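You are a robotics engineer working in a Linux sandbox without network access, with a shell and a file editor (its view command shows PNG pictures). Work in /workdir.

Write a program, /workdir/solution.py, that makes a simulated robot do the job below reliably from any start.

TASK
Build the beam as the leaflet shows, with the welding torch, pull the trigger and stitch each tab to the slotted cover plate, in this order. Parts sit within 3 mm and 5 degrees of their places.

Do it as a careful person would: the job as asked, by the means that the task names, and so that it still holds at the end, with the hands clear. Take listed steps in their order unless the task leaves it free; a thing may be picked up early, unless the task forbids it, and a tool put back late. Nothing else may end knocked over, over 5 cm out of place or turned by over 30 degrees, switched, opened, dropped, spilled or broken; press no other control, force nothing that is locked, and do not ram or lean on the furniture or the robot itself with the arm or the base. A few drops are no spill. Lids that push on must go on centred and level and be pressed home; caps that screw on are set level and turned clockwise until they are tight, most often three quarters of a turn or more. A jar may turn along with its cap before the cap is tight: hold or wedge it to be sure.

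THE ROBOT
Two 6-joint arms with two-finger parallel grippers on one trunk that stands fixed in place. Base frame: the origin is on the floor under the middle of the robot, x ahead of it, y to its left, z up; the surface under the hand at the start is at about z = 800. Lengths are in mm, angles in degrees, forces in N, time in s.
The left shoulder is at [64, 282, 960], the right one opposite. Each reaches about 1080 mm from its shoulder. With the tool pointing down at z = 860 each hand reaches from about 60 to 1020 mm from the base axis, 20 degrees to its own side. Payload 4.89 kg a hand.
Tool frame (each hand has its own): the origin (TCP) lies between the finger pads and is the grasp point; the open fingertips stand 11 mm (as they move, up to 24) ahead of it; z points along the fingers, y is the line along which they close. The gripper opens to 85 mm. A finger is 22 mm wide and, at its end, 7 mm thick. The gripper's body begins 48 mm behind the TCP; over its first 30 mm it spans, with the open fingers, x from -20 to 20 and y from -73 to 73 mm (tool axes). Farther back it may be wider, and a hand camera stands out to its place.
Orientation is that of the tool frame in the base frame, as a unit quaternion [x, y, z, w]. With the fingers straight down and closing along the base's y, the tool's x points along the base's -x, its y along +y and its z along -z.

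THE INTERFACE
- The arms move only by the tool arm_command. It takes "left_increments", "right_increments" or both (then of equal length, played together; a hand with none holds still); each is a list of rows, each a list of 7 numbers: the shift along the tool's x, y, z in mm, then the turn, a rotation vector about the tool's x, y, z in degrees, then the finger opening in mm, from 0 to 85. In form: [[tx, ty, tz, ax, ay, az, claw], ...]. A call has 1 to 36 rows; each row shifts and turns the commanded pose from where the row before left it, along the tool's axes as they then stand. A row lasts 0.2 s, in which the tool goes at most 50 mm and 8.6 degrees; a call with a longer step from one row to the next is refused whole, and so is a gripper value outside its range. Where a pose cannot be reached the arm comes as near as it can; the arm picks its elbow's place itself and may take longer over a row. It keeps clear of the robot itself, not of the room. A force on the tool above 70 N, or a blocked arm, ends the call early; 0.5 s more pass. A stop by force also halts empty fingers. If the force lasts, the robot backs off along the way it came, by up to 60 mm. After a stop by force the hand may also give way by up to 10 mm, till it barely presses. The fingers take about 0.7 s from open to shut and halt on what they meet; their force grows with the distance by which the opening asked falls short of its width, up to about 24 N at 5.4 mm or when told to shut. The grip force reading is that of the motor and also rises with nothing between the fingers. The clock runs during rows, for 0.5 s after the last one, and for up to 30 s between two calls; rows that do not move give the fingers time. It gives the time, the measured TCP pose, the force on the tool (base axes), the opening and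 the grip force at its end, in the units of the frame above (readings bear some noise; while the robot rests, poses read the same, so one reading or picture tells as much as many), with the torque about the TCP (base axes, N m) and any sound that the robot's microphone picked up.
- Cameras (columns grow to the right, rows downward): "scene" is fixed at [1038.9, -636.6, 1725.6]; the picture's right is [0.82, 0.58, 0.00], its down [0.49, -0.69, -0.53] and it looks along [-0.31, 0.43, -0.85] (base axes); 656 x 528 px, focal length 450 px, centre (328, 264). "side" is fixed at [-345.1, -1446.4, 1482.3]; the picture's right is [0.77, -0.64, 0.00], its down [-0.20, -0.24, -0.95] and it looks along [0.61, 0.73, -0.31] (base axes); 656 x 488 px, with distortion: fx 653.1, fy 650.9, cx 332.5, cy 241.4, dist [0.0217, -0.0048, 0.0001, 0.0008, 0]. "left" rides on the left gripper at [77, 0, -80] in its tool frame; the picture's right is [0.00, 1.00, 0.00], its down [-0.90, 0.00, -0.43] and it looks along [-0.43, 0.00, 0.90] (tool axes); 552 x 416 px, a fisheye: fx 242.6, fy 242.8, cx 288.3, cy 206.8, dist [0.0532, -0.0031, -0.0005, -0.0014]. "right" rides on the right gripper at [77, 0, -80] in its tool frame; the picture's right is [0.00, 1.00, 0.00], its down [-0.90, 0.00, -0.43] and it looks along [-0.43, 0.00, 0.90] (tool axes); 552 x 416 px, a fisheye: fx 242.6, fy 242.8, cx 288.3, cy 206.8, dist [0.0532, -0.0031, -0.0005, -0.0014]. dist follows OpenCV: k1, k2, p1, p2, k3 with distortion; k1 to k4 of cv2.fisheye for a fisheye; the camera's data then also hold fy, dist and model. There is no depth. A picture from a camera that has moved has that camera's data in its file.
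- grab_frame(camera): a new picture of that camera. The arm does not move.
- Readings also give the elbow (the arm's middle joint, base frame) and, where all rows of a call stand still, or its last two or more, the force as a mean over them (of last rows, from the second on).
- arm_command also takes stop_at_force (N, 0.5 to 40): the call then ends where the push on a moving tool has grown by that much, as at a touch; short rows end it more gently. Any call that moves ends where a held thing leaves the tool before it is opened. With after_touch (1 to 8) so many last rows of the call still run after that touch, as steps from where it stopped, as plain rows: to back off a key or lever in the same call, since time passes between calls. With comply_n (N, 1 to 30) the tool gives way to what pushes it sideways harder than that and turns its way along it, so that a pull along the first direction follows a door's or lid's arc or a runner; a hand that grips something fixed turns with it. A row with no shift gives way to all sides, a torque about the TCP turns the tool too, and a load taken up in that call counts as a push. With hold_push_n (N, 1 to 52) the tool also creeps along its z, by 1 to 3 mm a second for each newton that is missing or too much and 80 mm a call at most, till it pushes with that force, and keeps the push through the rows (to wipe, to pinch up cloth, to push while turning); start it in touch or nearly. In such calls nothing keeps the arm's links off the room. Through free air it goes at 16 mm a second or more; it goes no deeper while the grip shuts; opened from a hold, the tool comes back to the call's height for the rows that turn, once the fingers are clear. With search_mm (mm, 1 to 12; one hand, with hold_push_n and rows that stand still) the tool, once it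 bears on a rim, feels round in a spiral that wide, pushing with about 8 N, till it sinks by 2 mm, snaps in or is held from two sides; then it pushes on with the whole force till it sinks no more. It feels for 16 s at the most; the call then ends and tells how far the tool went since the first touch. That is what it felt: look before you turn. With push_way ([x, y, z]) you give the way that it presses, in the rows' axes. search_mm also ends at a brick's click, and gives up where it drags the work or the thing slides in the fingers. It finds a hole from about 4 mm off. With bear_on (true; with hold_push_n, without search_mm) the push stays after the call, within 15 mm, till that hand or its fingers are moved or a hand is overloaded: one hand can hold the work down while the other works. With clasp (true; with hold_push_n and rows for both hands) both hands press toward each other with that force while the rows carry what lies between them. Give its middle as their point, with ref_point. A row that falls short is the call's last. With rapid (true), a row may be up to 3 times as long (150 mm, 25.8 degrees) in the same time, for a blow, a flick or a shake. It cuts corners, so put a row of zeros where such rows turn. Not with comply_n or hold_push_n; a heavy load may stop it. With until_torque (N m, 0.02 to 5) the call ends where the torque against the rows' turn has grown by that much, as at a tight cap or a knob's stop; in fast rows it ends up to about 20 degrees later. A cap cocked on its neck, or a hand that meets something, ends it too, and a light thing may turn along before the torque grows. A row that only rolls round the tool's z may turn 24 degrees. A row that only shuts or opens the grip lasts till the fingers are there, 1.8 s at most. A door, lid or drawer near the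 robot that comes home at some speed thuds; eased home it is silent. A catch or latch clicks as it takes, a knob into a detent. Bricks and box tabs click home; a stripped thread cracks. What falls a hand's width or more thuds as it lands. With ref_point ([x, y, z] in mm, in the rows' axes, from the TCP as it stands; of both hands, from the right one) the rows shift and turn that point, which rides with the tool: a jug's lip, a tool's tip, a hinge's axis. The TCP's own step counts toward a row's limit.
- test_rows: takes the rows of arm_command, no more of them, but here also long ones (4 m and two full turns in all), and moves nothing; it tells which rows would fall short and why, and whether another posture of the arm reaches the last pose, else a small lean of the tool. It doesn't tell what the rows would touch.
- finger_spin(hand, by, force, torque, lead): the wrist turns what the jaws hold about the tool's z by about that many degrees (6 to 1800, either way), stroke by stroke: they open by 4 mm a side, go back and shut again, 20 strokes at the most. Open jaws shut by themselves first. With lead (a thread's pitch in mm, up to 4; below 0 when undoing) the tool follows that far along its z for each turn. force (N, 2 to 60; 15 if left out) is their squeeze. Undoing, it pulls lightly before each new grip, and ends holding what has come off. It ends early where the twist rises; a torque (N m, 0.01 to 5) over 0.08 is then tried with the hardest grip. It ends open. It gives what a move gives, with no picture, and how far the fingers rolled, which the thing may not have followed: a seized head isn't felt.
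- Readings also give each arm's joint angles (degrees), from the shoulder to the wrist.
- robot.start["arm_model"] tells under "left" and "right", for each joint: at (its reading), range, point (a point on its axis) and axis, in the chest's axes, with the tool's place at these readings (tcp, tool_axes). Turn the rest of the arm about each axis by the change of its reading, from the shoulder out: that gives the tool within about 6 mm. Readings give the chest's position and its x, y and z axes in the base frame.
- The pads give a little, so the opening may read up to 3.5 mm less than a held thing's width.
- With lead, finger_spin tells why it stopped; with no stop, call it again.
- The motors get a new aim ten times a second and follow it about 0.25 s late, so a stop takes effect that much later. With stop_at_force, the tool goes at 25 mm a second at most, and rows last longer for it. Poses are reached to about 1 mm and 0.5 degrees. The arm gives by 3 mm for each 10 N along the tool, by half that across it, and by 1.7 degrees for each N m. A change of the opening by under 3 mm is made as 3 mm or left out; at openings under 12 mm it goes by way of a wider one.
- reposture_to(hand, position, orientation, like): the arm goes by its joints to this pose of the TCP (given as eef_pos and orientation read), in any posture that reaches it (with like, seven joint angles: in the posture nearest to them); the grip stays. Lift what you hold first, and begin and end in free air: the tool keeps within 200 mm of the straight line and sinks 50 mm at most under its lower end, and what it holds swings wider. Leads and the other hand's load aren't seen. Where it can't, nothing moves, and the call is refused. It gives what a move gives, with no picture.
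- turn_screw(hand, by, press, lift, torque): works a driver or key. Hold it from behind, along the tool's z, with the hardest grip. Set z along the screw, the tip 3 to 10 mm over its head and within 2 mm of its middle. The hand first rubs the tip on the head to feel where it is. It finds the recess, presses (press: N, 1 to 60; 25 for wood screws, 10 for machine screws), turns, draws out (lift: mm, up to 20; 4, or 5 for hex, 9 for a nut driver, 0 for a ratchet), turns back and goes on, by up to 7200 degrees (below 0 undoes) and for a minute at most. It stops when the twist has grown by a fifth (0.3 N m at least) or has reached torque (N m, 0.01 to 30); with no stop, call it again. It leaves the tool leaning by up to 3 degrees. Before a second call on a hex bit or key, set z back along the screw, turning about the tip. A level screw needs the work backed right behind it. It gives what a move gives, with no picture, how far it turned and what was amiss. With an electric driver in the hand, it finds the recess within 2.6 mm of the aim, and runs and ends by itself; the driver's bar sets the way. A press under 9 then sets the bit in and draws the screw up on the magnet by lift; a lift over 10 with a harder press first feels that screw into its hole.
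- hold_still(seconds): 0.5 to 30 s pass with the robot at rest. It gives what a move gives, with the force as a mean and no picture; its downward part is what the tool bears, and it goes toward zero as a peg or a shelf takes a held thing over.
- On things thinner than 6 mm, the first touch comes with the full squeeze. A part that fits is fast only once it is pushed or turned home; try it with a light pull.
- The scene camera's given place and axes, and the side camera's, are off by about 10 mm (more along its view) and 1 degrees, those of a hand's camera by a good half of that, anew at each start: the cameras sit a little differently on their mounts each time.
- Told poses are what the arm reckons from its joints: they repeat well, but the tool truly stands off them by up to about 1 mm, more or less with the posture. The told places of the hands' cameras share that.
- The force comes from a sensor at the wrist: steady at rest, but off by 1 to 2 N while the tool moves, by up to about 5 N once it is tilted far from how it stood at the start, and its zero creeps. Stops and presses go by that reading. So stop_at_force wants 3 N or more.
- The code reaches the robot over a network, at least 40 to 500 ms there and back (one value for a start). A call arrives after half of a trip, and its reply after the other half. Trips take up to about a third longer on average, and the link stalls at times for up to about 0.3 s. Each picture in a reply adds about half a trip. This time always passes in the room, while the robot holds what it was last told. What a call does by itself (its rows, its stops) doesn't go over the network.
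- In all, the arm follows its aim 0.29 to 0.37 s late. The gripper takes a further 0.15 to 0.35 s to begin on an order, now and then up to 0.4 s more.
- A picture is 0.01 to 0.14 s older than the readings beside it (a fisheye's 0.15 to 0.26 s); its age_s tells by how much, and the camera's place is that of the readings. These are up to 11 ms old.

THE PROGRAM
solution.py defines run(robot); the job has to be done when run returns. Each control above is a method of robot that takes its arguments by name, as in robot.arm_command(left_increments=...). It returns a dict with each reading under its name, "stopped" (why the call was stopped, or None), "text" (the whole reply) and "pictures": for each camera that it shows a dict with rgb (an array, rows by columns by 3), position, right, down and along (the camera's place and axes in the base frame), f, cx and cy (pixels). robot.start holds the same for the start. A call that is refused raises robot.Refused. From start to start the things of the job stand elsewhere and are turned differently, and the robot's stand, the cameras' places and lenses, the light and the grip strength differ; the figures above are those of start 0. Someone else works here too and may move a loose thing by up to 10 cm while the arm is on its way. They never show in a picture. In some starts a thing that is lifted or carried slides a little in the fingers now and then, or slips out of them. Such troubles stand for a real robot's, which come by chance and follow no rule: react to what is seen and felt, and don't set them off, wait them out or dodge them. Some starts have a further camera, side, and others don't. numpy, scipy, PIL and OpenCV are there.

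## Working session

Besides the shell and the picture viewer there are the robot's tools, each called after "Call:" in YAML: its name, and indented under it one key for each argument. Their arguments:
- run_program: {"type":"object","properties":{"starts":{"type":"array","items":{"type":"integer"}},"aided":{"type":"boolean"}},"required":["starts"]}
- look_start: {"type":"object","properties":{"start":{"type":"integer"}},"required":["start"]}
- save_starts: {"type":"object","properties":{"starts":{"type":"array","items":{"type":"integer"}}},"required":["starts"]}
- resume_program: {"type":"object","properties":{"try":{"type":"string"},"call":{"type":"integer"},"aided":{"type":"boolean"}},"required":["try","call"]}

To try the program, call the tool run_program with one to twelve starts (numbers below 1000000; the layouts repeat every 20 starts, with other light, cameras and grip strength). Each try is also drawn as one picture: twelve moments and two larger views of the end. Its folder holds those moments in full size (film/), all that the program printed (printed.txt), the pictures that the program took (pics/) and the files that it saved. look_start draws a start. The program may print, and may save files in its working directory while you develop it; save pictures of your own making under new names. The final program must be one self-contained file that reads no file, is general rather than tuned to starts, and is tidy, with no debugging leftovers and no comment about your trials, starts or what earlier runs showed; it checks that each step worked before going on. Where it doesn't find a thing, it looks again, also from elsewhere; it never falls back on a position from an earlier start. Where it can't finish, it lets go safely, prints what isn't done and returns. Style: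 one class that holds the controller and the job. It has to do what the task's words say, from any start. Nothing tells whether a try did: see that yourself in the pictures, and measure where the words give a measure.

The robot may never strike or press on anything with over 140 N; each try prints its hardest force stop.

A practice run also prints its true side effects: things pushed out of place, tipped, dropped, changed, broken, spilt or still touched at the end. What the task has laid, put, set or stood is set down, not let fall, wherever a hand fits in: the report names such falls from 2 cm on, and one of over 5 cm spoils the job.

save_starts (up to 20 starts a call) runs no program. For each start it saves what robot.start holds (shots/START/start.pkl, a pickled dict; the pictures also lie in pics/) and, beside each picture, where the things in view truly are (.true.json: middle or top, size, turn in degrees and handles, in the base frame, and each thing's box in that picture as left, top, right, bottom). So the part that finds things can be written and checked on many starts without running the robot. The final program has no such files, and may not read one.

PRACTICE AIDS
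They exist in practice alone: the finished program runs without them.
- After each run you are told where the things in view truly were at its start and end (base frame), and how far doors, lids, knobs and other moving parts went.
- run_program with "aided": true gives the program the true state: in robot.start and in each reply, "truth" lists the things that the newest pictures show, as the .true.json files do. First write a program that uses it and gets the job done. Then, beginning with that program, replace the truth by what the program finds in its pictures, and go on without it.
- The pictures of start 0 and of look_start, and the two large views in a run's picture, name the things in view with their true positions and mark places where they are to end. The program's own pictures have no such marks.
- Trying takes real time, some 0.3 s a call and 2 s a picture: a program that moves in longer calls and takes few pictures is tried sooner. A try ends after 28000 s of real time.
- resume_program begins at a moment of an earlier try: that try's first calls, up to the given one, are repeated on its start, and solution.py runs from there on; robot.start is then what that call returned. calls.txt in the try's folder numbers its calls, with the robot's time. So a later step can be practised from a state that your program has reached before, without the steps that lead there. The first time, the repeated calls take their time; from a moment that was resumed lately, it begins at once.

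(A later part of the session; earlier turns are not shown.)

```bash
cd /workdir && cmp solution.py final_092.py && echo same && wc -l solution.py && ls | head -80
```

```text
same
1340 solution.py
__pycache__
dev
final_072.py
final_084.py
final_092.py
pics
runs
shots
solution.py
src
src_bak_071
src_bak_077
src_bak_084
src_bak_092
start0
```

```bash
cd /workdir && sed -n 1,420p solution.py
```

```text
"""Builds the tab-and-slot beam in its jig, then stitches each tab to the cover plate with the welding torch.

Everything is measured with the hand cameras by fitting edge models of the things to their pictures.
Poses are 4 x 4 matrices; lengths are in mm, angles in degrees.
"""
from types import SimpleNamespace

import cv2
import numpy as np
from scipy.optimize import least_squares
from scipy.spatial.transform import Rotation


def vec(*values):
    return np.array(values, float)


def unit(v):
    return v / (np.linalg.norm(v, axis=-1, keepdims=True) + 1e-12)


def pose(x=0., y=0., z=0., rx=0., ry=0., rz=0.):
    """A shift and a rotation vector as a pose."""
    T = np.eye(4)
    T[:3, :3] = Rotation.from_rotvec([rx, ry, rz], degrees=True).as_matrix()
    T[:3, 3] = x, y, z
    return T


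def parts_of(T):
    """The six numbers that give this pose."""
    return np.r_[T[:3, 3], Rotation.from_matrix(T[:3, :3]).as_rotvec(degrees=True)]


def inv(T):
    return np.linalg.inv(T)


def apply(T, points):
    return np.asarray(points, float) @ T[:3, :3].T + T[:3, 3]


def placed(T, position):
    """The orientation of T at another position."""
    T = T.copy()
    T[:3, 3] = position
    return T


def between(start, goal, share, about=None):
    """The pose at this share of the way from start to goal, on which the origin or the point about goes straight."""
    pivot = pose() if about is None else pose(*apply(inv(start), about))
    return start @ pivot @ pose(*share * parts_of(inv(start @ pivot) @ goal @ pivot)) @ inv(pivot)


def heading(T):
    return np.degrees(np.arctan2(T[1, 0], T[0, 0]))


def distinct(scored, count):
    """Of (score, pose) pairs, so many of the best poses that are not alike."""
    best = []
    for _, T in sorted(scored, key=lambda pair: -pair[0]):
        if len(best) < count and all(np.linalg.norm((T - B)[:3, 3]) > 15 or T[:3, 0] @ B[:3, 0] < .97 for B in best):
            best.append(T)
    return best


def fingertips(opening):
    """How far the fingertips stand ahead of the TCP."""
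    return 24 - 13 * (opening / 85) ** 2


def propped(pitch, roll=0.):
    """How a lying torch is moved when its nozzle rests on something and only its rear end on the table."""
    return pose(-110, 0, 16) @ pose(ry=-pitch) @ pose(rx=roll) @ pose(110, 0, -16)


def spread(**spans):
    """A grid of changes of pose; each of x, y, z, rx, ry, rz that is named takes (farthest, step)."""
    axes = [np.arange(-far, far + step / 2, step)
            for far, step in (spans.get(name, (0, 1)) for name in ('x', 'y', 'z', 'rx', 'ry', 'rz'))]
    return np.stack(np.meshgrid(*axes), -1).reshape(-1, 6)


def solid(boxes, step=5.):
    """A model made of boxes (x0, x1, y0, y1, z0, z1), with points along the outer edges of their union."""
    boxes = np.sort(np.array(boxes, float).reshape(-1, 3, 2), axis=2)
    points, ways, outward = [], [], []
    for box in boxes:
        for k in range(3):
            i, j = (k + 1) % 3, (k + 2) % 3
            count = max(1, round(np.ptp(box[k]) / step))
            for side_i in (0, 1):
                for side_j in (0, 1):
                    p, out = np.zeros((count, 3)), np.zeros((count, 3))
                    p[:, k] = box[k, 0] + (np.arange(count) + .5) / count * np.ptp(box[k])
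                    p[:, i], p[:, j] = box[i, side_i], box[j, side_j]
                    out[:, i], out[:, j] = 2 * side_i - 1, 2 * side_j - 1
                    beside = [p + .05 * out * (1 - 2 * np.eye(3)[flip]) for flip in (i, j, k)]
                    covered = np.array([((q[:, None] > boxes[..., 0]) & (q[:, None] < boxes[..., 1])).all(2).any(1)
                                        for q in beside]).any(0)
                    points += list(p[~covered])
                    outward += list(out[~covered])
                    ways += [np.eye(3)[k]] * int((~covered).sum())
    return SimpleNamespace(boxes=boxes, points=np.array(points), ways=np.array(ways), outward=np.array(outward),
                           flanks=None)


def lathed(flanks, rings, core, step=3.):
    """A model that is round about x, from its flanks (x0, radius0, x1, radius1), edges (x, radius) and core box."""
    turn = np.radians(np.arange(0, 360, 12))
    circle = np.stack([0 * turn, np.cos(turn), np.sin(turn)], 1)
    outward = np.concatenate([circle] * len(rings))
    points = np.concatenate([vec(x, 0, 0) + radius * circle for x, radius in rings])
    samples = [(x0 + k * (x1 - x0), r0 + k * (r1 - r0), (r1 - r0) / (x1 - x0)) for x0, r0, x1, r1 in flanks
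               for k in np.arange(.5 * step, x1 - x0, step) / (x1 - x0)]
    return SimpleNamespace(boxes=vec(*core).reshape(1, 3, 2), points=points, ways=np.cross(vec(1, 0, 0), outward),
                           outward=outward, flanks=np.array(samples))


def comb(length, gaps, width):
    """The stretches of a length that remain between gaps of this width."""
    cuts = [-length / 2] + [g + s * width / 2 for g in gaps for s in (-1, 1)] + [length / 2]
    return list(zip(cuts[::2], cuts[1::2]))


# Each thing's x runs along its length, and its origin is in the middle of its underside.
TABLE_Z = 800.
STATIONS = (-75., -25., 25., 75.)
RAIL = solid([(-100, 100, -2, 2, 0, 20)] + [(a, b, -2, 2, 20, 38.6) for a, b in comb(200, STATIONS, 4.8)]
             + [(a, b, -2, 2, 38.6, 40) for a, b in comb(200, STATIONS, 7)], 4)
RIB = solid([(-35, 35, -2, 2, 20, 40), (-10, 10, -2, 2, 40, 43.6), (-9, 9, -1.1, 1.1, 43.6, 45)]
            + [(a, b, -2, 2, 0, 20) for a, b in comb(70, (-20, 20), 4.8)], 3)
COVER = solid([(-100, 100, s * 10.85, s * 25, 0, 5) for s in (-1, 1)]
              + [(a, b, -10.85, 10.85, 0, 5) for a, b in comb(200, STATIONS, 5.7)], 2.5)
JIG = solid([(-120, 120, -60, 60, 0, 12)]
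            + [(e * 88, e * 100.7, y + s * 2.7, y + s * 8, 12, 26) for e in (-1, 1) for y in (-20, 20) for s in (-1, 1)]
            + [(e * 100.7, e * 105.7, y - 8, y + 8, 12, 26) for e in (-1, 1) for y in (-20, 20)], 4)
RAIL_HOLDERS, RIB_HOLDERS = (72, 112), (-81, -27, 27, 81)
BOARD = solid([(-115, 115, -130, 130, 0, 9)] + [(-104, 104, y - 6.5, y + 6.5, 9, 18) for y in RAIL_HOLDERS]
              + [(x - 6.5, x + 6.5, -37, 41, 9, 18) for x in RIB_HOLDERS], 7)

HERE = np.eye(4)

# The torch's x runs along its handle, and its y points to the trigger. The nozzle's origin is the wire's tip.
HANDLE = lathed([(-54, 15.3, -42, 17.4), (9, 16.5, 21, 16.2), (21, 16.2, 45, 18), (45, 18, 65, 17.6),
                 (65, 17.6, 79, 14.8), (83, 15, 89, 15)], [(81.5, 14.7), (91.5, 13.7)], (-58, 92, -11, 11, -11, 11))
TRIGGER = solid([(26.2, 61.4, 19.8, 25.8, -5, 5)], 3)
NOZZLE = lathed([(-89, 10.5, -77, 12), (-64, 13.7, -54, 13.6), (-49, 11.4, -33, 11), (-33, 11, -15, 9.1)],
                [(-92.8, 8.4), (-72.8, 12.3), (-13, 8.6)], (-92, -14, -5, 5, -5, 5), 2)
TIP = pose(317.8, 91.5, 0, rz=38)
TORCH = [(HANDLE, HERE), (TRIGGER, HERE), (NOZZLE, TIP)]
LYING = pose(z=16.3, ry=.55)
NECK = TIP @ pose(-104)
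CARRY_GRIP = pose(-7, 0, 8.5, ry=-15) @ pose(rx=180)
NECK_GRIP = NECK @ pose(ry=-10) @ pose(z=5, rx=180)
TRIGGER_GRIP = pose(38, 2, -23, rx=180)

NOZZLE_SCREEN = vec(-100, -11, -12, 12, -12, 12, -13, 1, -1.2, 1.2, -1.2, 1.2).reshape(2, 3, 2)
COVER_TOP = 57.
STRIKE, FINISH = 13., -9.5  # across the plate: just beyond one end of a slot, and at the other end of its tab
WELDING = vec(-8, 47, 18)  # the torch's yaw, pitch and roll
WIRE_SLOPE = 41.  # much flatter, and the nozzle's rim would touch before the wire
BEAD = vec(-8, 8, -16, 21, 57.5, 58).reshape(1, 3, 2)

DOWN = np.diag([-1., 1., -1., 1.])
CAMERA_AT = vec(77, 0, -80)
CAMERA_ALONG = vec(-.43, 0, .903)
CAMERA_OFFSET = vec(0, -35.1, -105.3)  # CAMERA_AT along the camera's own axes
WRIST = vec(-45, 100, -45, 45, -300, -65).reshape(1, 3, 2)
WRIST_ROLL = 171.
CARRY_Z = 925.
UPRIGHT = .75  # the cosine of the most that a part may lean to be gripped from above
FEELING = ((0, 0), (.8, 0), (-.8, 0), (0, 1), (0, -1), (1.6, 0), (-1.6, 0), (1, 1), (-1, -1), (1, -1), (-1, 1))
HANDS = ('left', 'right')
OTHER = {'left': 'right', 'right': 'left'}
WAYS = np.array([pose(rz=turn)[:3, 0] for turn in np.arange(0, 180, 22.5)] + [(0, 0, 1)]
                + [(pose(rz=turn) @ pose(ry=45))[:3, 0] for turn in range(0, 360, 90)])


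class Trouble(Exception):
    """A step did not work."""


class BeamJob:
    """The controller and the job."""

    def __init__(self, robot):
        self.robot = robot
        self.last = robot.start
        self.aim = {hand: self.measured(hand) for hand in HANDS}
        self.opening = {hand: min(85., self.width(hand)) for hand in HANDS}
        self.axis = {hand: vec(*robot.start['arm_model'][hand]['point'][0][:2]) for hand in HANDS}
        self.mount = {hand: HERE for hand in (*HANDS, None)}
        self.jig = self.board = self.torch = self.torch_home = self.in_left = self.in_right = None
        self.open_tabs, self.struck, self.blocked = sorted(STATIONS, reverse=True), {}, 0
        self.parts = (
            [SimpleNamespace(name='rail', model=RAIL, home=pose(0, y, 9), place=pose(0, at, 12), thick=4,
                             grip=46, entry=14) for y, at in zip(RAIL_HOLDERS, (-20, 20))]
            + [SimpleNamespace(name='rib', model=RIB, home=pose(x, 2, 9, rz=90), place=pose(at, 0, 12, rz=90),
                               thick=4, grip=46, entry=40) for x, at in zip(RIB_HOLDERS, STATIONS)]
            + [SimpleNamespace(name='cover plate', model=COVER, home=pose(0, -94, 25), place=pose(0, 0, 52),
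                               thick=50, grip=13, entry=5)])
        for part in self.parts:
            part.state = 'waiting'

    # ------------------------------------------------------------------ moving

    def measured(self, hand):
        T = np.eye(4)
        T[:3, :3] = Rotation.from_quat(self.last[hand + '_orientation']).as_matrix()
        return placed(T, self.last[hand + '_eef_pos'])

    def width(self, hand):
        return self.last[hand + '_grip_width']

    def send(self, paths, **options):
        """Plays a row to each pose of each hand's path. Returns why the robot stopped early, or None.

        The robot takes shifts to a tenth of a millimetre, so each row makes up for the rounding of the one before.
        """
        for first in range(0, max(map(len, paths.values())), 36):
            rows = {hand + '_increments': [] for hand in paths}
            for hand, path in paths.items():
                for T in path[first:first + 36]:
                    change = parts_of(inv(self.aim[hand]) @ T)
                    row = [*change[:3].round(1).tolist(), *change[3:].round(2).tolist()]
                    self.aim[hand] = self.aim[hand] @ pose(*row)
                    rows[hand + '_increments'].append([*row, float(self.opening[hand])])
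            self.last = self.robot.arm_command(**rows, **options)
            if self.last['stopped']:
                self.aim.update({hand: self.measured(hand) for hand in paths})
                break
            short = [hand for hand in paths if f'{hand} hand out of reach' in self.last['text']]
            if short:
                missed = max(np.linalg.norm((self.aim[hand] - self.measured(hand))[:3, 3]) for hand in short)
                self.last = self.robot.hold_still(seconds=1)
                self.aim.update({hand: self.measured(hand) for hand in short})
                if missed > 20:
                    raise Trouble('a pose is out of reach')
        return self.last['stopped']

    def move(self, goals, step=35., turn=8., rest=0, about=None, **options):
        """Takes each hand straight to its goal; about is a point that rides along and goes straight instead.

        Returns why the move stopped early, or None.
        """
        starts = {hand: self.aim[hand] for hand in goals}
        lags = {hand: starts[hand][:3, 3] - self.measured(hand)[:3, 3] for hand in goals}
        count = 1
        for hand, goal in goals.items():
            change = parts_of(inv(starts[hand]) @ goal)
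            angle, arm = np.linalg.norm(change[3:]), 0 if about is None else np.linalg.norm(about - goal[:3, 3])
            length = max(np.linalg.norm(change[:3]), np.radians(angle) * arm)
            count = max(count, int(np.ceil(max(length / step, angle / turn))))
        stopped = self.send({hand: [between(starts[hand], goal, min(1, (k + 1) / count), about)
                                    for k in range(count + rest)] for hand, goal in goals.items()}, **options)
        if stopped and 'on the row' in stopped:
            for hand, goal in goals.items():
                way = goal[:3, 3] - starts[hand][:3, 3]
                done = (self.measured(hand)[:3, 3] + lags[hand] - starts[hand][:3, 3]) @ way / max(way @ way, 1e-6)
                self.aim[hand] = between(starts[hand], goal, np.clip(done, 0, 1))
        return stopped

    def go(self, hand, goal, opening=None, **options):
        if opening is not None:
            self.opening[hand] = opening
        return self.move({hand: goal}, **options)

    def shifted(self, hand, goal):
        """The pose to command so that the measured pose becomes goal, given how the arm lags its aim now."""
        here, aim = self.measured(hand), self.aim[hand]
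        return placed(goal @ inv(here) @ aim, aim[:3, 3] + goal[:3, 3] - here[:3, 3])

    def settle(self, hand, goal):
        """Brings the measured pose onto goal as closely as the arm allows, unless something holds it off."""
        for _ in range(4):
            error, lag = (parts_of(inv(self.measured(hand)) @ T) for T in (goal, self.aim[hand]))
            if np.linalg.norm(error[:3]) < .2 and np.linalg.norm(error[3:]) < .1:
                return
            if np.linalg.norm(lag[:3]) > 4:
                self.go(hand, goal, step=15, rest=2)
                return
            if self.go(hand, self.shifted(hand, goal), step=15, rest=2):
                return

    def grip(self, hand, opening):
        self.go(hand, self.aim[hand], opening, rest=5)
        return self.width(hand)

    def rise(self, hand, height, step=20):
        if self.aim[hand][2, 3] < height - 1:
            return self.go(hand, placed(self.aim[hand], [*self.aim[hand][:2, 3], height]), step=step)

    def overreach(self, hand, goal):
        """By how much the wrist would lie beyond its comfortable reach."""
        wrist = apply(goal, vec(0, 0, -242)) - (*self.axis[hand], 960)
        radius = np.sqrt(wrist[:2] @ wrist[:2] - 127 ** 2)
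        turn = np.arctan2(wrist[1], wrist[0]) + np.sign(self.axis[hand][1]) * np.arctan2(127, radius)
        link = 100 * unit(np.cross(vec(np.sin(turn), -np.cos(turn), 0), goal[:3, 2]))
        return np.hypot(radius - link[:2] @ vec(np.cos(turn), np.sin(turn)), wrist[2] - link[2]) - 805

    def reachable(self, hand, goal):
        """The goal, drawn in toward the arm as far as its reach demands."""
        inward = unit(self.axis[hand] - apply(goal, vec(0, 0, -242))[:2])
        return pose(*inward * max(0., self.overreach(hand, goal) + 10)) @ goal

    def park(self, hand):
        side = np.sign(self.axis[hand][1])
        goal = pose(400, side * 400, 1060) @ DOWN
        if not np.allclose(self.aim[hand], goal, atol=.2):
            self.rise(hand, 960)
            self.go(hand, goal, step=45)

    def picture(self, hand):
        return self.view_of(self.robot.grab_frame(camera=hand)['pictures'][hand], hand)

    def look_from(self, hand, goal, opening=None):
        self.go(hand, self.reachable(hand, goal), opening, step=45, rest=2)
        lag = parts_of(inv(self.measured(hand)) @ self.aim[hand])
        if np.linalg.norm(lag[:3]) > 1.8 or np.linalg.norm(lag[3:]) > .8:
            self.last = self.robot.hold_still(seconds=.5)
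            self.aim[hand] = self.measured(hand)
        return self.picture(hand)

    def look_at(self, hand, target, distance, yaw=0., tilt=0., opening=None):
        turned = pose(rz=yaw) @ pose(ry=tilt) @ DOWN
        goal = placed(turned, target - turned[:3, :3] @ (CAMERA_AT + distance * CAMERA_ALONG))
        return self.look_from(hand, goal, opening)

    # ------------------------------------------------------------------ seeing

    def view_of(self, picture, hand=None):
        """A picture with its camera's told pose and, for a hand camera, the outline of the gripper before it."""
        told = np.eye(4)
        told[:3] = np.array([picture[key] for key in ('right', 'down', 'along', 'position')], float).T
        left, _, right = np.linalg.svd(told[:3, :3])
        told[:3, :3] = left @ right
        rgb = np.asarray(picture['rgb'], np.float32)
        view = SimpleNamespace(hand=hand, told=told, rgb=rgb / max(np.percentile(rgb, 85), 30.),
                               focal=vec(picture['f'], picture.get('fy', picture['f'])),
                               centre=vec(picture['cx'], picture['cy']), dist=picture.get('dist'),
                               fisheye=picture.get('model') == 'fisheye', tool=None, screens=[])
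        if hand:
            view.tool = self.measured(hand)
            told[:3, 3] = view.tool[:3, 3] + told[:3, :3] @ CAMERA_OFFSET
            view.screens = [(self.gripper_boxes(self.width(h)), self.measured(h)) for h in HANDS]
            view.screens += [(WRIST, self.measured(h)) for h in HANDS if h != hand]
        return view

    @staticmethod
    def gripper_boxes(opening):
        half, tip = opening / 2, fingertips(opening) + 1
        boxes = [(-24, 24, -48, 48, -120, -45)]
        for s in (-1, 1):
            boxes += [(-13, 13, s * (half - .5), s * (half + 11), tip - 42, tip + 2),
                      (-15, 15, s * (half + 2), s * (half + 20), tip - 45, tip - 12),
                      (-21, 21, s * max(half - 22, 3), s * (half + 42), -75, tip - 38)]
        return np.sort(np.array(boxes, float).reshape(-1, 3, 2), axis=2)

    def camera(self, view):
        return view.told @ self.mount[view.hand] if view.hand else view.told

    def project(self, view, points, camera=None):
        """Pixels of base-frame points."""
        camera = self.camera(view) if camera is None else camera
        p = (points - camera[:3, 3]) @ camera[:3, :3]
        if not view.fisheye:
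            return view.centre + view.focal * p[..., :2] / np.maximum(p[..., 2:], 1e-6)
        r = np.hypot(p[..., 0], p[..., 1]) + 1e-9
        angle = np.arctan2(r, p[..., 2])
        bent = angle * (1 + angle ** 2 * np.polyval(view.dist[3::-1], np.minimum(angle, 1.4) ** 2))
        return view.centre + view.focal * p[..., :2] * (bent / r)[..., None]

    @staticmethod
    def in_picture(view, pixels, margin=5):
        height, width = view.rgb.shape[:2]
        inside = ((pixels > margin) & (pixels < vec(width, height) - 1 - margin)).all(-1)
        if view.fisheye:
            inside &= np.linalg.norm(pixels - view.centre, axis=-1) < .5 * width - 4 - margin
        return inside

    def in_sight(self, view, points, screens=()):
        """Which points are in the picture and hidden by none of the (boxes, pose) screens."""
        clear = self.in_picture(view, self.project(view, points))
        for boxes, T in [*view.screens, *screens]:
            back = inv(T)
            eye = apply(back, self.camera(view)[:3, 3])
            rays = apply(back, points) - eye
            rays = np.where(np.abs(rays) < 1e-9, 1e-9, rays)
            hits = (boxes[None] - eye[:, None]) / rays[:, None, :, None]
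            enter, leave = hits.min(3).max(2), hits.max(3).min(2)
            clear &= ~((enter < leave) & (enter < 1) & (leave > 0)).any(1)
        return clear

    @staticmethod
    def round_edges(model, eye):
        """The near halves of a lathed model's rings, and its silhouette, as seen from eye."""
        near = (unit(eye - model.points) * model.outward).sum(1) > .2
        edges = [(model.points[near], model.ways[near], model.outward[near])]
        x, radius, slope = model.flanks.T[..., None]
        axis, toward = vec(1, 0, 0), unit(eye * (0, 1, 1))
        lean = np.clip((radius + slope * (eye[0] - x)) / np.hypot(eye[1], eye[2]), -1, 1)
        for side in (-1, 1):
            out = lean * toward + side * np.sqrt(1 - lean ** 2) * np.cross(axis, toward)
            edges.append((x * axis + radius * out, axis + slope * out, out))
        return [np.concatenate(column) for column in zip(*edges)]

    def outline(self, view, things, T, screens=()):
        """Points and directions, in the frame T, of the edges that this view shows of the (model, pose) things."""
        screens = [*screens, *[(model.boxes, T @ at) for model, at in things]]
        points, ways = [], []
        for model, at in things:
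            p, way, out = model.points, model.ways, model.outward
            if model.flanks is not None:
                p, way, out = self.round_edges(model, apply(inv(T @ at), self.camera(view)[:3, 3]))
            shown = self.in_sight(view, apply(T @ at, p + .05 * out), screens)
            points.append(apply(at, p[shown]))
            ways.append(way[shown] @ at[:3, :3].T)
```

```bash
cd /workdir && sed -n 420,900p solution.py
```

```text
            ways.append(way[shown] @ at[:3, :3].T)
        return np.concatenate(points), np.concatenate(ways)

    def across(self, view, points, ways, T):
        """Pixels of edge points, and the direction across each edge in the picture."""
        pixels = self.project(view, apply(T, points))
        along = unit(self.project(view, apply(T, points + .5 * ways)) - pixels)
        return pixels, along[:, ::-1] * (1, -1)

    @staticmethod
    def sample(image, pixels):
        pixels = pixels.astype(np.float32)
        return cv2.remap(image, pixels[..., 0], pixels[..., 1], cv2.INTER_LINEAR, borderMode=cv2.BORDER_REPLICATE)

    def nearest_edges(self, view, pixels, normals, reach):
        """How far along its normal the picture's edge lies from each pixel, and how strong it is."""
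        steps = np.arange(-reach - 1.5, reach + 1.6, .5)
        lines = pixels[:, None] + steps[:, None] * normals[:, None]
        along = (normals[:, ::-1] * (-1, 1))[:, None]
        profile = np.mean([self.sample(view.rgb, lines + k * along) for k in (-2, -1, 0, 1, 2)], axis=0)
        slope = np.linalg.norm(profile[:, 3:] - profile[:, :-3], axis=2)
        before, here, after = slope[:, :-2], slope[:, 1:-1], slope[:, 2:]
        steps = -reach - .25 + .5 * np.arange(here.shape[1])
        merit = np.where((here >= before) & (here > after), np.sqrt(here) * np.exp(-(steps / reach) ** 2), 0)
        best = np.arange(len(pixels)), merit.argmax(1)
        bend = np.minimum(before[best] - 2 * here[best] + after[best], -1e-6)
        offset = steps[best[1]] + .25 * np.clip((before[best] - after[best]) / bend, -1, 1)
        return offset, np.where(merit[best] > 0, here[best], 0)

    def fit(self, views, things, T, slack, reaches=(5, 3, 2, 2), screens=(), calibrate=False):
        """Refines the pose T of rigidly joined things; slack tells how far each of its six numbers may give.

        With calibrate, the mount of the views' camera is refined too. Returns the pose and the share of the
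        expected edges that the pictures confirm.
        """
        slack = vec(*slack, *([8, 8, 8, 1, 1, 1] if calibrate else [0] * 6))
        free, change, hand = slack > 0, np.zeros(12), views[0].hand
        start, mount = T, self.mount[hand]
        share = 0.
        for reach in reaches:
            matches = []
            for view in views:
                points, ways = self.outline(view, things, T, screens)
                if len(points):
                    pixels, normals = self.across(view, points, ways, T)
                    offset, strength = self.nearest_edges(view, pixels, normals, reach)
                    matches.append((view, points, normals, (pixels * normals).sum(1) + offset,
                                    np.clip((strength - .025) / .08, 0, 1)))
            if not matches:
                return T, 0.

            def misses(x):
                change[free] = x
                moved, mounted = start @ pose(*change[:6]), mount @ pose(*change[6:])
                return np.concatenate([
                    (self.project(v, apply(moved, p), v.told @ mounted if calibrate else None) * n).sum(1) - edge
                    for v, p, n, edge, _ in matches])

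            weight = np.concatenate([m[4] for m in matches])
            x = change[free].copy()
            for _ in range(4):
                miss = misses(x)
                slopes = np.array([(misses(x + .01 * e) - miss) / .01 for e in np.eye(len(x))]).T
                trust = weight / (1 + (miss / (.3 * reach)) ** 2) ** 2
                stiffness = np.diag(2 / slack[free] ** 2)
                x = x - np.linalg.solve(slopes.T @ (trust[:, None] * slopes) + stiffness,
                                        slopes.T @ (trust * miss) + stiffness @ x)
            share = float(np.mean((np.abs(misses(x)) < 1) & (weight > .15)))
            T = start @ pose(*change[:6])
            if calibrate:
                self.mount[hand] = mount @ pose(*change[6:])
        return T, share

    def ranked(self, views, things, T, changes, blur=1., screens=(), count=1):
        """Of the poses T @ change, so many distinct ones whose edges lie best on those of the pictures."""
        changes = np.asarray(changes, float)
        poses = np.tile(HERE, (len(changes), 1, 1))
        poses[:, :3, :3] = Rotation.from_rotvec(changes[:, 3:], degrees=True).as_matrix()
        poses[:, :3, 3] = changes[:, :3]
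        poses, score, marks = T @ poses, np.zeros(len(changes)), [np.zeros((len(changes), 1, 2))]
        for view in views:
            points, ways = self.outline(view, things, T, screens)
            if not len(points):
                continue
            keep = np.linspace(0, len(points) - 1, min(len(points), 300)).astype(int)
            points, normals = points[keep], self.across(view, points[keep], ways[keep], T)[1]
            soft = cv2.GaussianBlur(view.rgb, (0, 0), blur)
            pixels = self.project(view, points @ poses[:, :3, :3].transpose(0, 2, 1) + poses[:, None, :3, 3])
            step = self.sample(soft, pixels + blur * normals) - self.sample(soft, pixels - blur * normals)
            score += (np.tanh(np.linalg.norm(step, axis=2) / .2) * self.in_picture(view, pixels)).sum(1)
            marks.append(pixels[:, ::10])
        marks, best = np.concatenate(marks, 1), []
        while len(best) < count and score.max() >= 0:
            best.append(poses[score.argmax()])
            score[np.linalg.norm(marks - marks[score.argmax()], axis=2).max(1) < 5 * blur] = -1
        return best

    def best_of(self, *arguments):
        return self.ranked(*arguments)[0]

    def lock_on(self, views, things, T, changes, blur, slack):
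        """Fits things from the pose T and then from the likeliest changes of it, till a fit is convincing."""
        best = self.fit(views, things, T, slack, (5, 4, 3, 2, 2))
        if best[1] < .85:
            for start in self.ranked(views, things, T, changes, blur, count=30):
                best = max(best, self.fit(views, things, start, slack, (5, 4, 3, 2, 2)), key=lambda fit: fit[1])
                if best[1] > .85:
                    break
        return best[0]

    # ------------------------------------------------------------------ finding

    def candidates(self, view, probes, height, centre, radius, yaws, count=8):
        """Likely poses on the table of a thing whose plan view shows each probe's cue (cue, x, y, length, width)."""
        cell = 2.5
        ticks = np.arange(-radius, radius + cell, cell)
        plan = np.stack([*np.meshgrid(ticks, ticks), np.full((len(ticks),) * 2, height)], -1)
        found = []
        for yaw in yaws:
            T = pose(centre[0], centre[1], TABLE_Z, rz=yaw)
            pixels = self.project(view, apply(T, plan))
            photo = cv2.GaussianBlur(self.sample(view.rgb, pixels), (0, 0), .7)
            eye = apply(inv(T), self.camera(view)[:3, 3])
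            steep = np.linalg.norm(plan - eye, axis=2) < 2.3 * eye[2]
            inside = (self.in_picture(view, pixels) & steep).astype(np.float32)
            tint = photo / (photo.sum(2, keepdims=True) + .15)
            tint /= np.median(tint[inside > 0], axis=0) if inside.any() else 1
            cues = {'dark': lambda: np.clip((.65 - photo.max(2)) / .3, 0, 1),
                    'red': lambda: np.clip((tint[..., 0] - tint[..., 1:].max(2) - .15) / .5, 0, 1),
                    'blue': lambda: np.clip((tint[..., 2] - tint[..., :2].max(2) - .1) / .35, 0, 1),
                    'wood': lambda: np.clip((tint[..., 0] - tint[..., 2] - .1) / .2, 0, 1),
                    'bare': lambda: np.clip((.3 - tint[..., 0] + tint[..., 2]) / .2, 0, 1),
                    'end': lambda: np.tanh(np.linalg.norm(cv2.Sobel(photo, -1, 1, 0), axis=2) / .7),
                    'side': lambda: np.tanh(np.linalg.norm(cv2.Sobel(photo, -1, 0, 1), axis=2) / .7)}
            cues = {name: cues[name]() * inside for name in {probe[0] for probe in probes}}
            score = 0
            for name, x, y, length, width in probes:
                mean = cv2.blur(cues[name], (max(1, round(length / cell)), max(1, round(width / cell))))
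                mean = cv2.warpAffine(mean, np.float32([[1, 0, -x / cell], [0, 1, -y / cell]]), mean.shape[::-1])
                score = score + np.sqrt(np.maximum(mean, 0))
            peaks = np.argwhere(score == cv2.dilate(score, np.ones((9, 9), np.uint8)))
            for row, column in sorted(peaks, key=lambda p: -score[p[0], p[1]])[:3]:
                found.append((score[row, column], T @ pose(ticks[column], ticks[row])))
        return distinct(found, count)

    @staticmethod
    def rectangle(length, width):
        """Probes for the four sides of a rectangle."""
        return ([('side', x * length / 4, y * width / 2, length / 2, 4) for x in (-1, 1) for y in (-1, 1)]
                + [('end', x * length / 2, 0, 4, width) for x in (-1, 1)])

    def track(self, view, things, T, far=0., screens=()):
        """Fits things that stand on the table near the pose T, first trying shifts of up to far."""
        if far:
            T = self.best_of([view], things, T, spread(x=(far, 2.5), y=(far, 2.5), rz=(3, 1.5)), 1.5, screens)
        return self.fit([view], things, T, (10, 10, 0, 0, 0, 5), (4, 3, 2, 2), screens)

    def things_of(self, what):
        """The (model, pose) things that make up the jig, the board or the lying torch as they are now."""
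        if what == 'jig':
            return [(JIG, HERE)] + [(part.model, part.place) for part in self.parts if part.state == 'placed']
        if what == 'board':
            return [(BOARD, HERE)] + [(part.model, part.home) for part in self.parts if part.state == 'waiting']
        return [(model, LYING @ at) for model, at in TORCH]

    def spot(self, view, what):
        """Searches all of this view for the jig, the board or the torch. False if it is not there."""
        rounds, height = [[HERE]], 10
        if what == 'jig':
            probes, yaws = self.rectangle(240, 120), np.arange(0, 180, 4)
            probes += [('dark', x, 0, 100, 100) for x in (-55, 55)] + [('red', x, 0, 25, 60) for x in (-97, 97)]
        elif what == 'board':
            probes, yaws, rounds = self.rectangle(230, 260), np.arange(-90, 90, 4), [[HERE, pose(rz=180)]]
            for cue, margin in (('wood', -5), ('bare', 6)):
                probes += [probe for s in (-1, 1)
                           for probe in ((cue, s * (115 + margin), 0, 8, 240), (cue, 0, s * (130 + margin), 210, 8))]
        else:
            probes = [('dark', -20, 0, 60, 24), ('dark', 45, 0, 60, 24), ('red', 44, 23, 32, 5), ('blue', 87, 0, 8, 24)]
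            yaws, height = np.arange(0, 360, 4), 20
            if self.torch_home is not None:
                rounds.append([propped(pitch) for pitch in (5, 9, 13)])
        best, merit, things = None, .65, self.things_of(what)
        candidates = self.candidates(view, probes, height, view.tool[:2, 3], 420, yaws)
        for flips in rounds:
            for T in candidates:
                for flip in flips:
                    fitted = self.track(view, things, T @ flip, 7.5)[0]
                    share = self.fit([view], things, fitted, (10, 10, 6, 1.5, 1.5, 3), (3, 2, 2))[1]
                    share -= 8 / (len(self.outline(view, things, fitted)[0]) + 1)  # few edges in view prove little
                    if share > merit:
                        best, merit = fitted, share
                if merit > .74:
                    break
            if best is not None:
                setattr(self, what, best @ pose(rz=180) if what == 'jig' and best[1, 0] < 0 else best)
                return True
        return False

    def find(self, hand, what):
        """Looks for the jig, the board or the torch from high above, from one place after another."""
        known = getattr(self, what)
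        first = vec(650, {'jig': -100, 'board': 170, 'torch': -350}[what]) if known is None else known[:2, 3]
        farthest = (800 if first[1] < -200 else 720, 280)
        self.rise(hand, 960)
        for offset in ((0, 0), (-70, -90), (-70, 90), (90, 0), (-160, 0)):
            if self.spot(self.look_from(hand, pose(*np.minimum(first + offset, farthest), 1100) @ DOWN), what):
                return
        raise Trouble(f'the {what} was not found')

    def refresh(self, view, what, screens=()):
        """Measures the jig, the board or the torch anew in a close view; False if it is not about where it was."""
        for far in (0, 12.5):
            T, share = self.track(view, self.things_of(what), getattr(self, what), far, screens)
            if share > .62:
                setattr(self, what, T)
                return True
        return False

    def calibrate(self, hand):
        """Finds how the hand's camera truly sits on its mount, from several views of the empty jig."""
        jig = [(JIG, HERE)]
        changes = spread(x=(15, 3), y=(15, 3), z=(8, 8), rz=(1.5, 1.5))
        corners = JIG.points[::20]
        for attempt in range(3):
            self.mount[hand] = HERE
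            if attempt or self.jig is None:
                self.find(hand, 'jig')
            seen = []
            for yaw, tilt, along, distance in ((0, 0, 0, 210), (-90, 0, 30, 190), (0, 0, 90, 165), (0, -25, 0, 210),
                                               (0, 0, -90, 165), (80, 0, -30, 190)):
                view = self.look_at(hand, apply(self.jig, vec(along, 0, 12)), distance, yaw, tilt, 85)
                T = self.best_of([view], jig, self.jig, changes, 2)
                T, share = self.fit([view], jig, T, (10, 10, 10, 1, 1, 2))
                if share > .5:
                    seen.append((view, T))
            if len(seen) < 5:
                continue

            def misses(x):
                return np.concatenate([
                    self.project(v, apply(self.jig @ pose(x[6], x[7], rz=x[8]), corners), v.told @ pose(*x[:6]))
                    - self.project(v, apply(T, corners)) for v, T in seen]).ravel()

            x = least_squares(misses, np.zeros(9), loss='soft_l1').x
            self.mount[hand], T = pose(*x[:6]), self.jig @ pose(x[6], x[7], rz=x[8])
            views = [view for view, _ in seen]
            for _ in range(2):
                T = self.fit(views, jig, T, (10, 10, .3, 0, 0, 2), (3, 2, 2), calibrate=True)[0]
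            singles = [self.fit([view], jig, T, (5, 5, 0, 0, 0, 2), (3, 2)) for view in views]
            if all(share > .6 and np.linalg.norm(single[:3, 3] - T[:3, 3]) < 1.2 for single, share in singles):
                self.jig = placed(T, [*T[:2, 3], TABLE_Z])
                return
        raise Trouble(f'the {hand} camera could not be calibrated')

    # ------------------------------------------------------------------ searching for a fallen part

    def edge_volume(self, view, grid):
        """For each of the directions WAYS and each point of the grid, how well the view shows an unknown edge there."""
        unknown = np.ones(view.rgb.shape[:2], np.float32)
        for what in ('board', 'jig'):
            T = getattr(self, what)
            points, ways = self.outline(view, self.things_of(what), T)
            ends = np.stack([self.project(view, apply(T, points + k * ways)) for k in (-3, 3)], 1)
            cv2.polylines(unknown, np.round(ends).astype(np.int32), False, .3, 3)
        pixels = self.project(view, grid).astype(np.float32)
        soft, flat = cv2.GaussianBlur(view.rgb, (0, 0), 1), pixels.reshape(-1, grid.shape[2], 2)
        gx, gy = (self.sample(cv2.Sobel(soft, -1, *d), flat).reshape(grid.shape) for d in ((1, 0), (0, 1)))
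        steps, volume = np.stack(np.gradient(pixels, axis=(2, 1, 0)), -1), []
        for way in WAYS.astype(np.float32):
            x, y = np.split(unit(steps @ way), 2, axis=-1)
            volume.append(np.linalg.norm(gx * y - gy * x, axis=-1) - np.linalg.norm(gx * x + gy * y, axis=-1))
        weight = self.sample(unknown, flat).reshape(grid.shape[:3]) * self.in_picture(view, pixels)
        return np.tanh(np.maximum(volume, 0) / .25) * weight

    def loose_poses(self, views, part, centre, slope):
        """Likely poses of a part within 80 mm of centre with this slope of its length, a few for each tilt about it."""
        cell, rim, model = 2.5, 44, part.model
        ticks, heights = cell * np.arange(-76, 77), TABLE_Z + cell * np.arange(46)
        grid = np.stack(np.meshgrid(heights, centre[1] + ticks, centre[0] + ticks, indexing='ij')[::-1], -1)
        volume = sum(self.edge_volume(view, grid) for view in views)
        size = len(ticks) - 2 * rim
        for tilt in (-25, -10, 0, 10, 25) if model is COVER else range(-105, 106, 15):
            found = []
            for yaw in range(0, 180, 5 if model is RIB else 2):
                T = pose(rz=yaw) @ pose(ry=slope) @ pose(rx=tilt)
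                upper = np.flatnonzero(model.outward @ T[2, :3] > -.4)
                upper = upper[np.linspace(0, len(upper) - 1, 60).astype(int)]
                points = apply(T, model.points[upper])
                corner = vec(*points[:, :2].mean(0), apply(T, model.points)[:, 2].min())
                ways = np.abs(model.ways[upper] @ T[:3, :3].T @ WAYS.T).argmax(1)
                cells = np.round((points - corner) / cell).astype(int) + (rim, rim, 0)
                levels = min(25, len(heights) - cells[:, 2].max())
                score = sum(volume[way, z:z + levels, y:y + size, x:x + size] for way, (x, y, z) in zip(ways, cells))
                for _ in range(3):
                    z, y, x = np.unravel_index(score.argmax(), score.shape)
                    found.append((score[z, y, x], placed(T, grid[z, rim + y, rim + x] - corner)))
                    score[:, max(0, y - 4):y + 5, max(0, x - 4):x + 5] = 0
            yield from distinct([(score, T) for score, T in found if self.has_room(part, T, 4)], 3)

    def has_room(self, part, T, margin):
        """Whether a part at T would keep out of the table, the board, the jig and the other parts."""
        points = apply(T, part.model.points)
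        for what in ('board', 'jig'):
            (base, _), *others = self.things_of(what)
            near = apply(inv(getattr(self, what)), points)
            boxes = base.boxes[:1] if T[2, 2] > .8 else base.boxes
            if ((near[:, None] > boxes[..., 0] + (2, 2, -50)) & (near[:, None] < boxes[..., 1] - margin)).all(2).any():
                return False
            if any(np.linalg.norm(near.mean(0) - apply(at, model.points).mean(0)) < 9 for model, at in others):
                return False
        return points[:, 2].min() > TABLE_Z - margin

    def fit_loose(self, views, part, T):
        """Fits a part that is roughly at T and may lie any way. Returns its pose and the share of confirmed edges."""
        middle = pose(*part.model.points.mean(0))
        thing, screens = [(part.model, inv(middle))], self.others(part, 'board') + self.others(part, 'jig')
        changes = spread(x=(2, 2), y=(3, 1.5), z=(3, 1.5), rx=(6, 6), ry=(8, 4) if part.model is RIB else (6, 2))
        T = self.best_of(views, thing, T @ middle, changes, 1, screens)
        T, share = self.fit(views, thing, T, (5, 5, 5, 8, 5, 5), (4, 3, 2, 2), screens)
        return T @ inv(middle), share * self.has_room(part, T @ inv(middle), 2)

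    def search(self, hand, part):
        """The pose of a part that is not where it should be: looks under the hand, then over the board and the jig."""
        self.rise(hand, 960)
        for spot in [T[:2, 3] for T in (self.measured(hand), self.board, self.jig)]:
            views = [self.look_at(hand, vec(*spot, TABLE_Z + 20), 230, yaw, 0, 85) for yaw in (10, -50, -110)]
            for *offset, slope in ((0, 0, 0), (0, 0, 12), (0, 0, -12), (-70, 70, 0), (70, 70, 0), (-70, -70, 0),
                                   (70, -70, 0)):
                guesses = [self.board @ part.home, *self.loose_poses(views, part, spot + offset, slope)]
                T, share = max((self.fit_loose(views, part, T) for T in guesses), key=lambda fit: fit[1])
                if share > .62:
                    target = vec(*np.clip(T[:2, 3], spot - 60, spot + 60), T[2, 3] + 20)
                    closer = [self.look_at(hand, target, 190, yaw) for yaw in (-130, -75, -20, 35)]
                    T, share = self.fit_loose(views + closer, part, T)
                    if share > .7:
                        return T
        raise Trouble(f'a {part.name} is not to be found')

    # ------------------------------------------------------------------ building

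    @staticmethod
    def over(T, height):
        """The tool pointing at a part from this height, closing across it, its camera on the robot's side."""
        return T @ pose(z=height, rz=0 if -135 <= heading(T) < 45 else 180) @ DOWN

    def crowding(self, part, goal, width):
        """How much of the fingers, opened round this width at goal, would lie within the things near the part."""
        half, tip = min(width + 20, 82) / 2, fingertips(width) - 9
        fingers = apply(goal, [(x, side * (half + y), tip - back) for x in np.linspace(-11, 11, 8) for side in (-1, 1)
                               for back in range(0, 40, 3) for y in np.linspace(0, 7.5 + back / 4, 4)])
        inside = False
        for boxes, T in self.others(part, 'board') + self.others(part, 'jig'):
            near = apply(inv(T), fingers)[:, None]
            inside |= ((near > boxes[..., 0] + .5) & (near < boxes[..., 1] - .5)).all(2).any(1)
        return np.sum(inside)

    def grip_on(self, part, T):
        """The grip with the most room on a part that is at T, or the next one each time the fingers were blocked.

        An upright part is taken from above; a fallen one by its ends or, with the tool nearer to plumb, by its long
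        edges. Returns the tool's pose, the width between the fingers and how far along the part they are.
        """
        if T[2, 2] > UPRIGHT:
            places = (0, 41, -41) if part.model is COVER else (0,)
            grips = [(self.over(T @ pose(along), part.grip), part.thick, along) for along in places]
        else:
            lean = np.clip(np.degrees(np.arctan2(T[2, 2], T[2, 1])), -15, 15)
            lower_edge = pose(z=0 if lean > 0 else 40)
            level = T @ lower_edge @ pose(rx=lean) @ inv(lower_edge)
            grips = [(level @ pose(along, fingertips(40) - 8, 20, rx=90), 40, along) for along in (25, -25)]
            if part.model is RIB:
                grips.insert(0, (T @ pose(0, fingertips(70) - 8, 16, rx=90) @ pose(rz=-90), 70, 0))
        return sorted(grips, key=lambda grip: self.crowding(part, *grip[:2]))[self.blocked % len(grips)]

    def hand_for(self, part, lying):
        goals = [self.over(T, 110) for T in (lying, self.jig @ part.place)]
        strain = {hand: max(self.overreach(hand, goal) for goal in goals) for hand in HANDS}
        return 'left' if strain['left'] < max(-10, strain['right']) else 'right'

    def look_beside(self, hand, T, opening):
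        """A view of a standing part from a little to one side, so that its face shows."""
        goal = placed(self.over(T, 0), [*T[:2, 3], CARRY_Z])
        aside = goal[:3, 1] * -np.sign(goal[:3, 1] @ vec(1, .5, 0))
        return self.look_from(hand, pose(*35 * aside) @ goal, opening)

    def others(self, part, what):
        T = getattr(self, what)
        return [(model.boxes, T @ at) for model, at in self.things_of(what)
                if at is not part.place and at is not part.home]

    def locate(self, hand, part):
        """The part's pose in its holder, from a close view."""
        for _ in range(3):
            view = self.look_beside(hand, self.board @ part.home, part.thick + 26)
            if self.refresh(view, 'board'):
                T, share = self.fit([view], [(part.model, HERE)], self.board @ part.home, (2, 1, .3, .3, .3, 1),
                                    (3, 2, 2), self.others(part, 'board'))
                return T if share > .55 else None
            self.find(hand, 'board')
        raise Trouble('the board does not stay in sight')

    def holds(self, hand, width):
        return abs(self.width(hand) - width) < 2.5

    def grasp(self, hand, goal, width):
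        """Grips something of this width at goal, or just short of it if the fingertips touch down there."""
        opening = min(width + 20, 82)
        self.go(hand, goal @ pose(z=-40), opening, rest=1)
        self.settle(hand, goal @ pose(z=-40))
        if self.go(hand, self.shifted(hand, goal), step=10, stop_at_force=6):
            if np.linalg.norm((goal - self.measured(hand))[:3, 3]) > 7:
                self.blocked += 1
                return False
            self.go(hand, self.measured(hand) @ pose(z=fingertips(opening) - fingertips(width)), rest=1)
        self.grip(hand, 0)
        return self.holds(hand, width)

    def pick(self, hand, T, goal, width):
        """Grips the part that is at T and lifts it. Returns its pose in the tool's frame, or None."""
        if self.grasp(hand, goal, width):
            held = inv(self.measured(hand)) @ T
            self.rise(hand, self.aim[hand][2, 3] + 20, step=7)
            if self.holds(hand, width):
                self.rise(hand, CARRY_Z, step=15)
            if self.holds(hand, width):
                return held
        self.release(hand, width)
        return None

    def release(self, hand, width):
        self.grip(hand, min(85, width + 14))
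        self.rise(hand, CARRY_Z)

    def turn_up(self, part, T):
        """Picks a fallen part up by its edges, turns it upright and passes it to the right hand.

        Returns its pose in the right tool's frame, or None.
        """
        T = T if T[2, 1] > 0 else T @ pose(rz=180)
        goal, width, along = self.grip_on(part, T)
        self.park('right')
        unwound = goal @ pose(z=-120, rz=heading(goal @ DOWN) + 25)
        self.go('left', self.reachable('left', unwound))
        wrist = self.last['left_joint angles'][-1]
        wanted = (wrist - heading(goal @ DOWN) - 25 + 180) % 360 - 180
        turn = np.clip(wanted, -WRIST_ROLL, WRIST_ROLL) - wrist
        for _ in range(2):
            self.go('left', self.aim['left'] @ pose(rz=turn / 2))
        askew = goal @ pose(rz=wrist + turn - wanted)
        held = self.pick('left', askew @ inv(goal) @ T, askew, width)
        if held is None:
            return None
        stage = pose(600, 0, 990, rz=65)
        lifted = self.reachable('left', placed(askew, [*askew[:2, 3], 980]))
        for goal in (lifted, lifted @ pose(rz=-turn / 2), pose(600, 60, 1000, rz=-25) @ DOWN, stage @ inv(held)):
            self.go('left', goal, step=20, turn=6)
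            if not self.holds('left', width):
                return None
        stage, thing = stage @ pose(-along), [(part.model, pose(along))]
        for _ in range(3):
            views = [self.look_from('right', self.over(stage, 130), part.thick + 20), self.picture('left')]
            if not self.holds('left', width):
                return None
            T = self.lock_on(views, thing, stage, spread(x=(4, 2), y=(4, 2), z=(4, 2), rx=(16, 4)), 1.5, (4,) * 6)
            T, share = self.fit(views, thing, T, (4,) * 6, (3, 2, 2))
            if share > .55 and self.grasp('right', self.over(T, part.grip), part.thick):
                self.grip('left', min(85, width + 20))
                self.go('left', self.aim['left'] @ pose(z=-90), step=20)
                self.park('left')
                return inv(self.measured('right')) @ T @ pose(along)
            self.grip('right', part.thick + 20)
        raise Trouble(f'a {part.name} could not be passed on')

    def in_hand(self, view, part, held):
        """The held part's pose in the tool's frame. Only the cover plate shows how far it has slid."""
        thing, T, slack = [(part.model, HERE)], view.tool @ held, (0, 1, 0, 0, 0, .3)
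        if part.model is COVER:
            T = self.best_of([view], thing, T, [(0, 0, z, 0, 0, 0) for z in np.arange(-9, 2.)], .8)
            slack = (1, 1, 2, 1, 1, .3)
        T, share = self.fit([view], thing, T, slack, (3, 2, 2))
        return inv(view.tool) @ T if share > .5 else held
```

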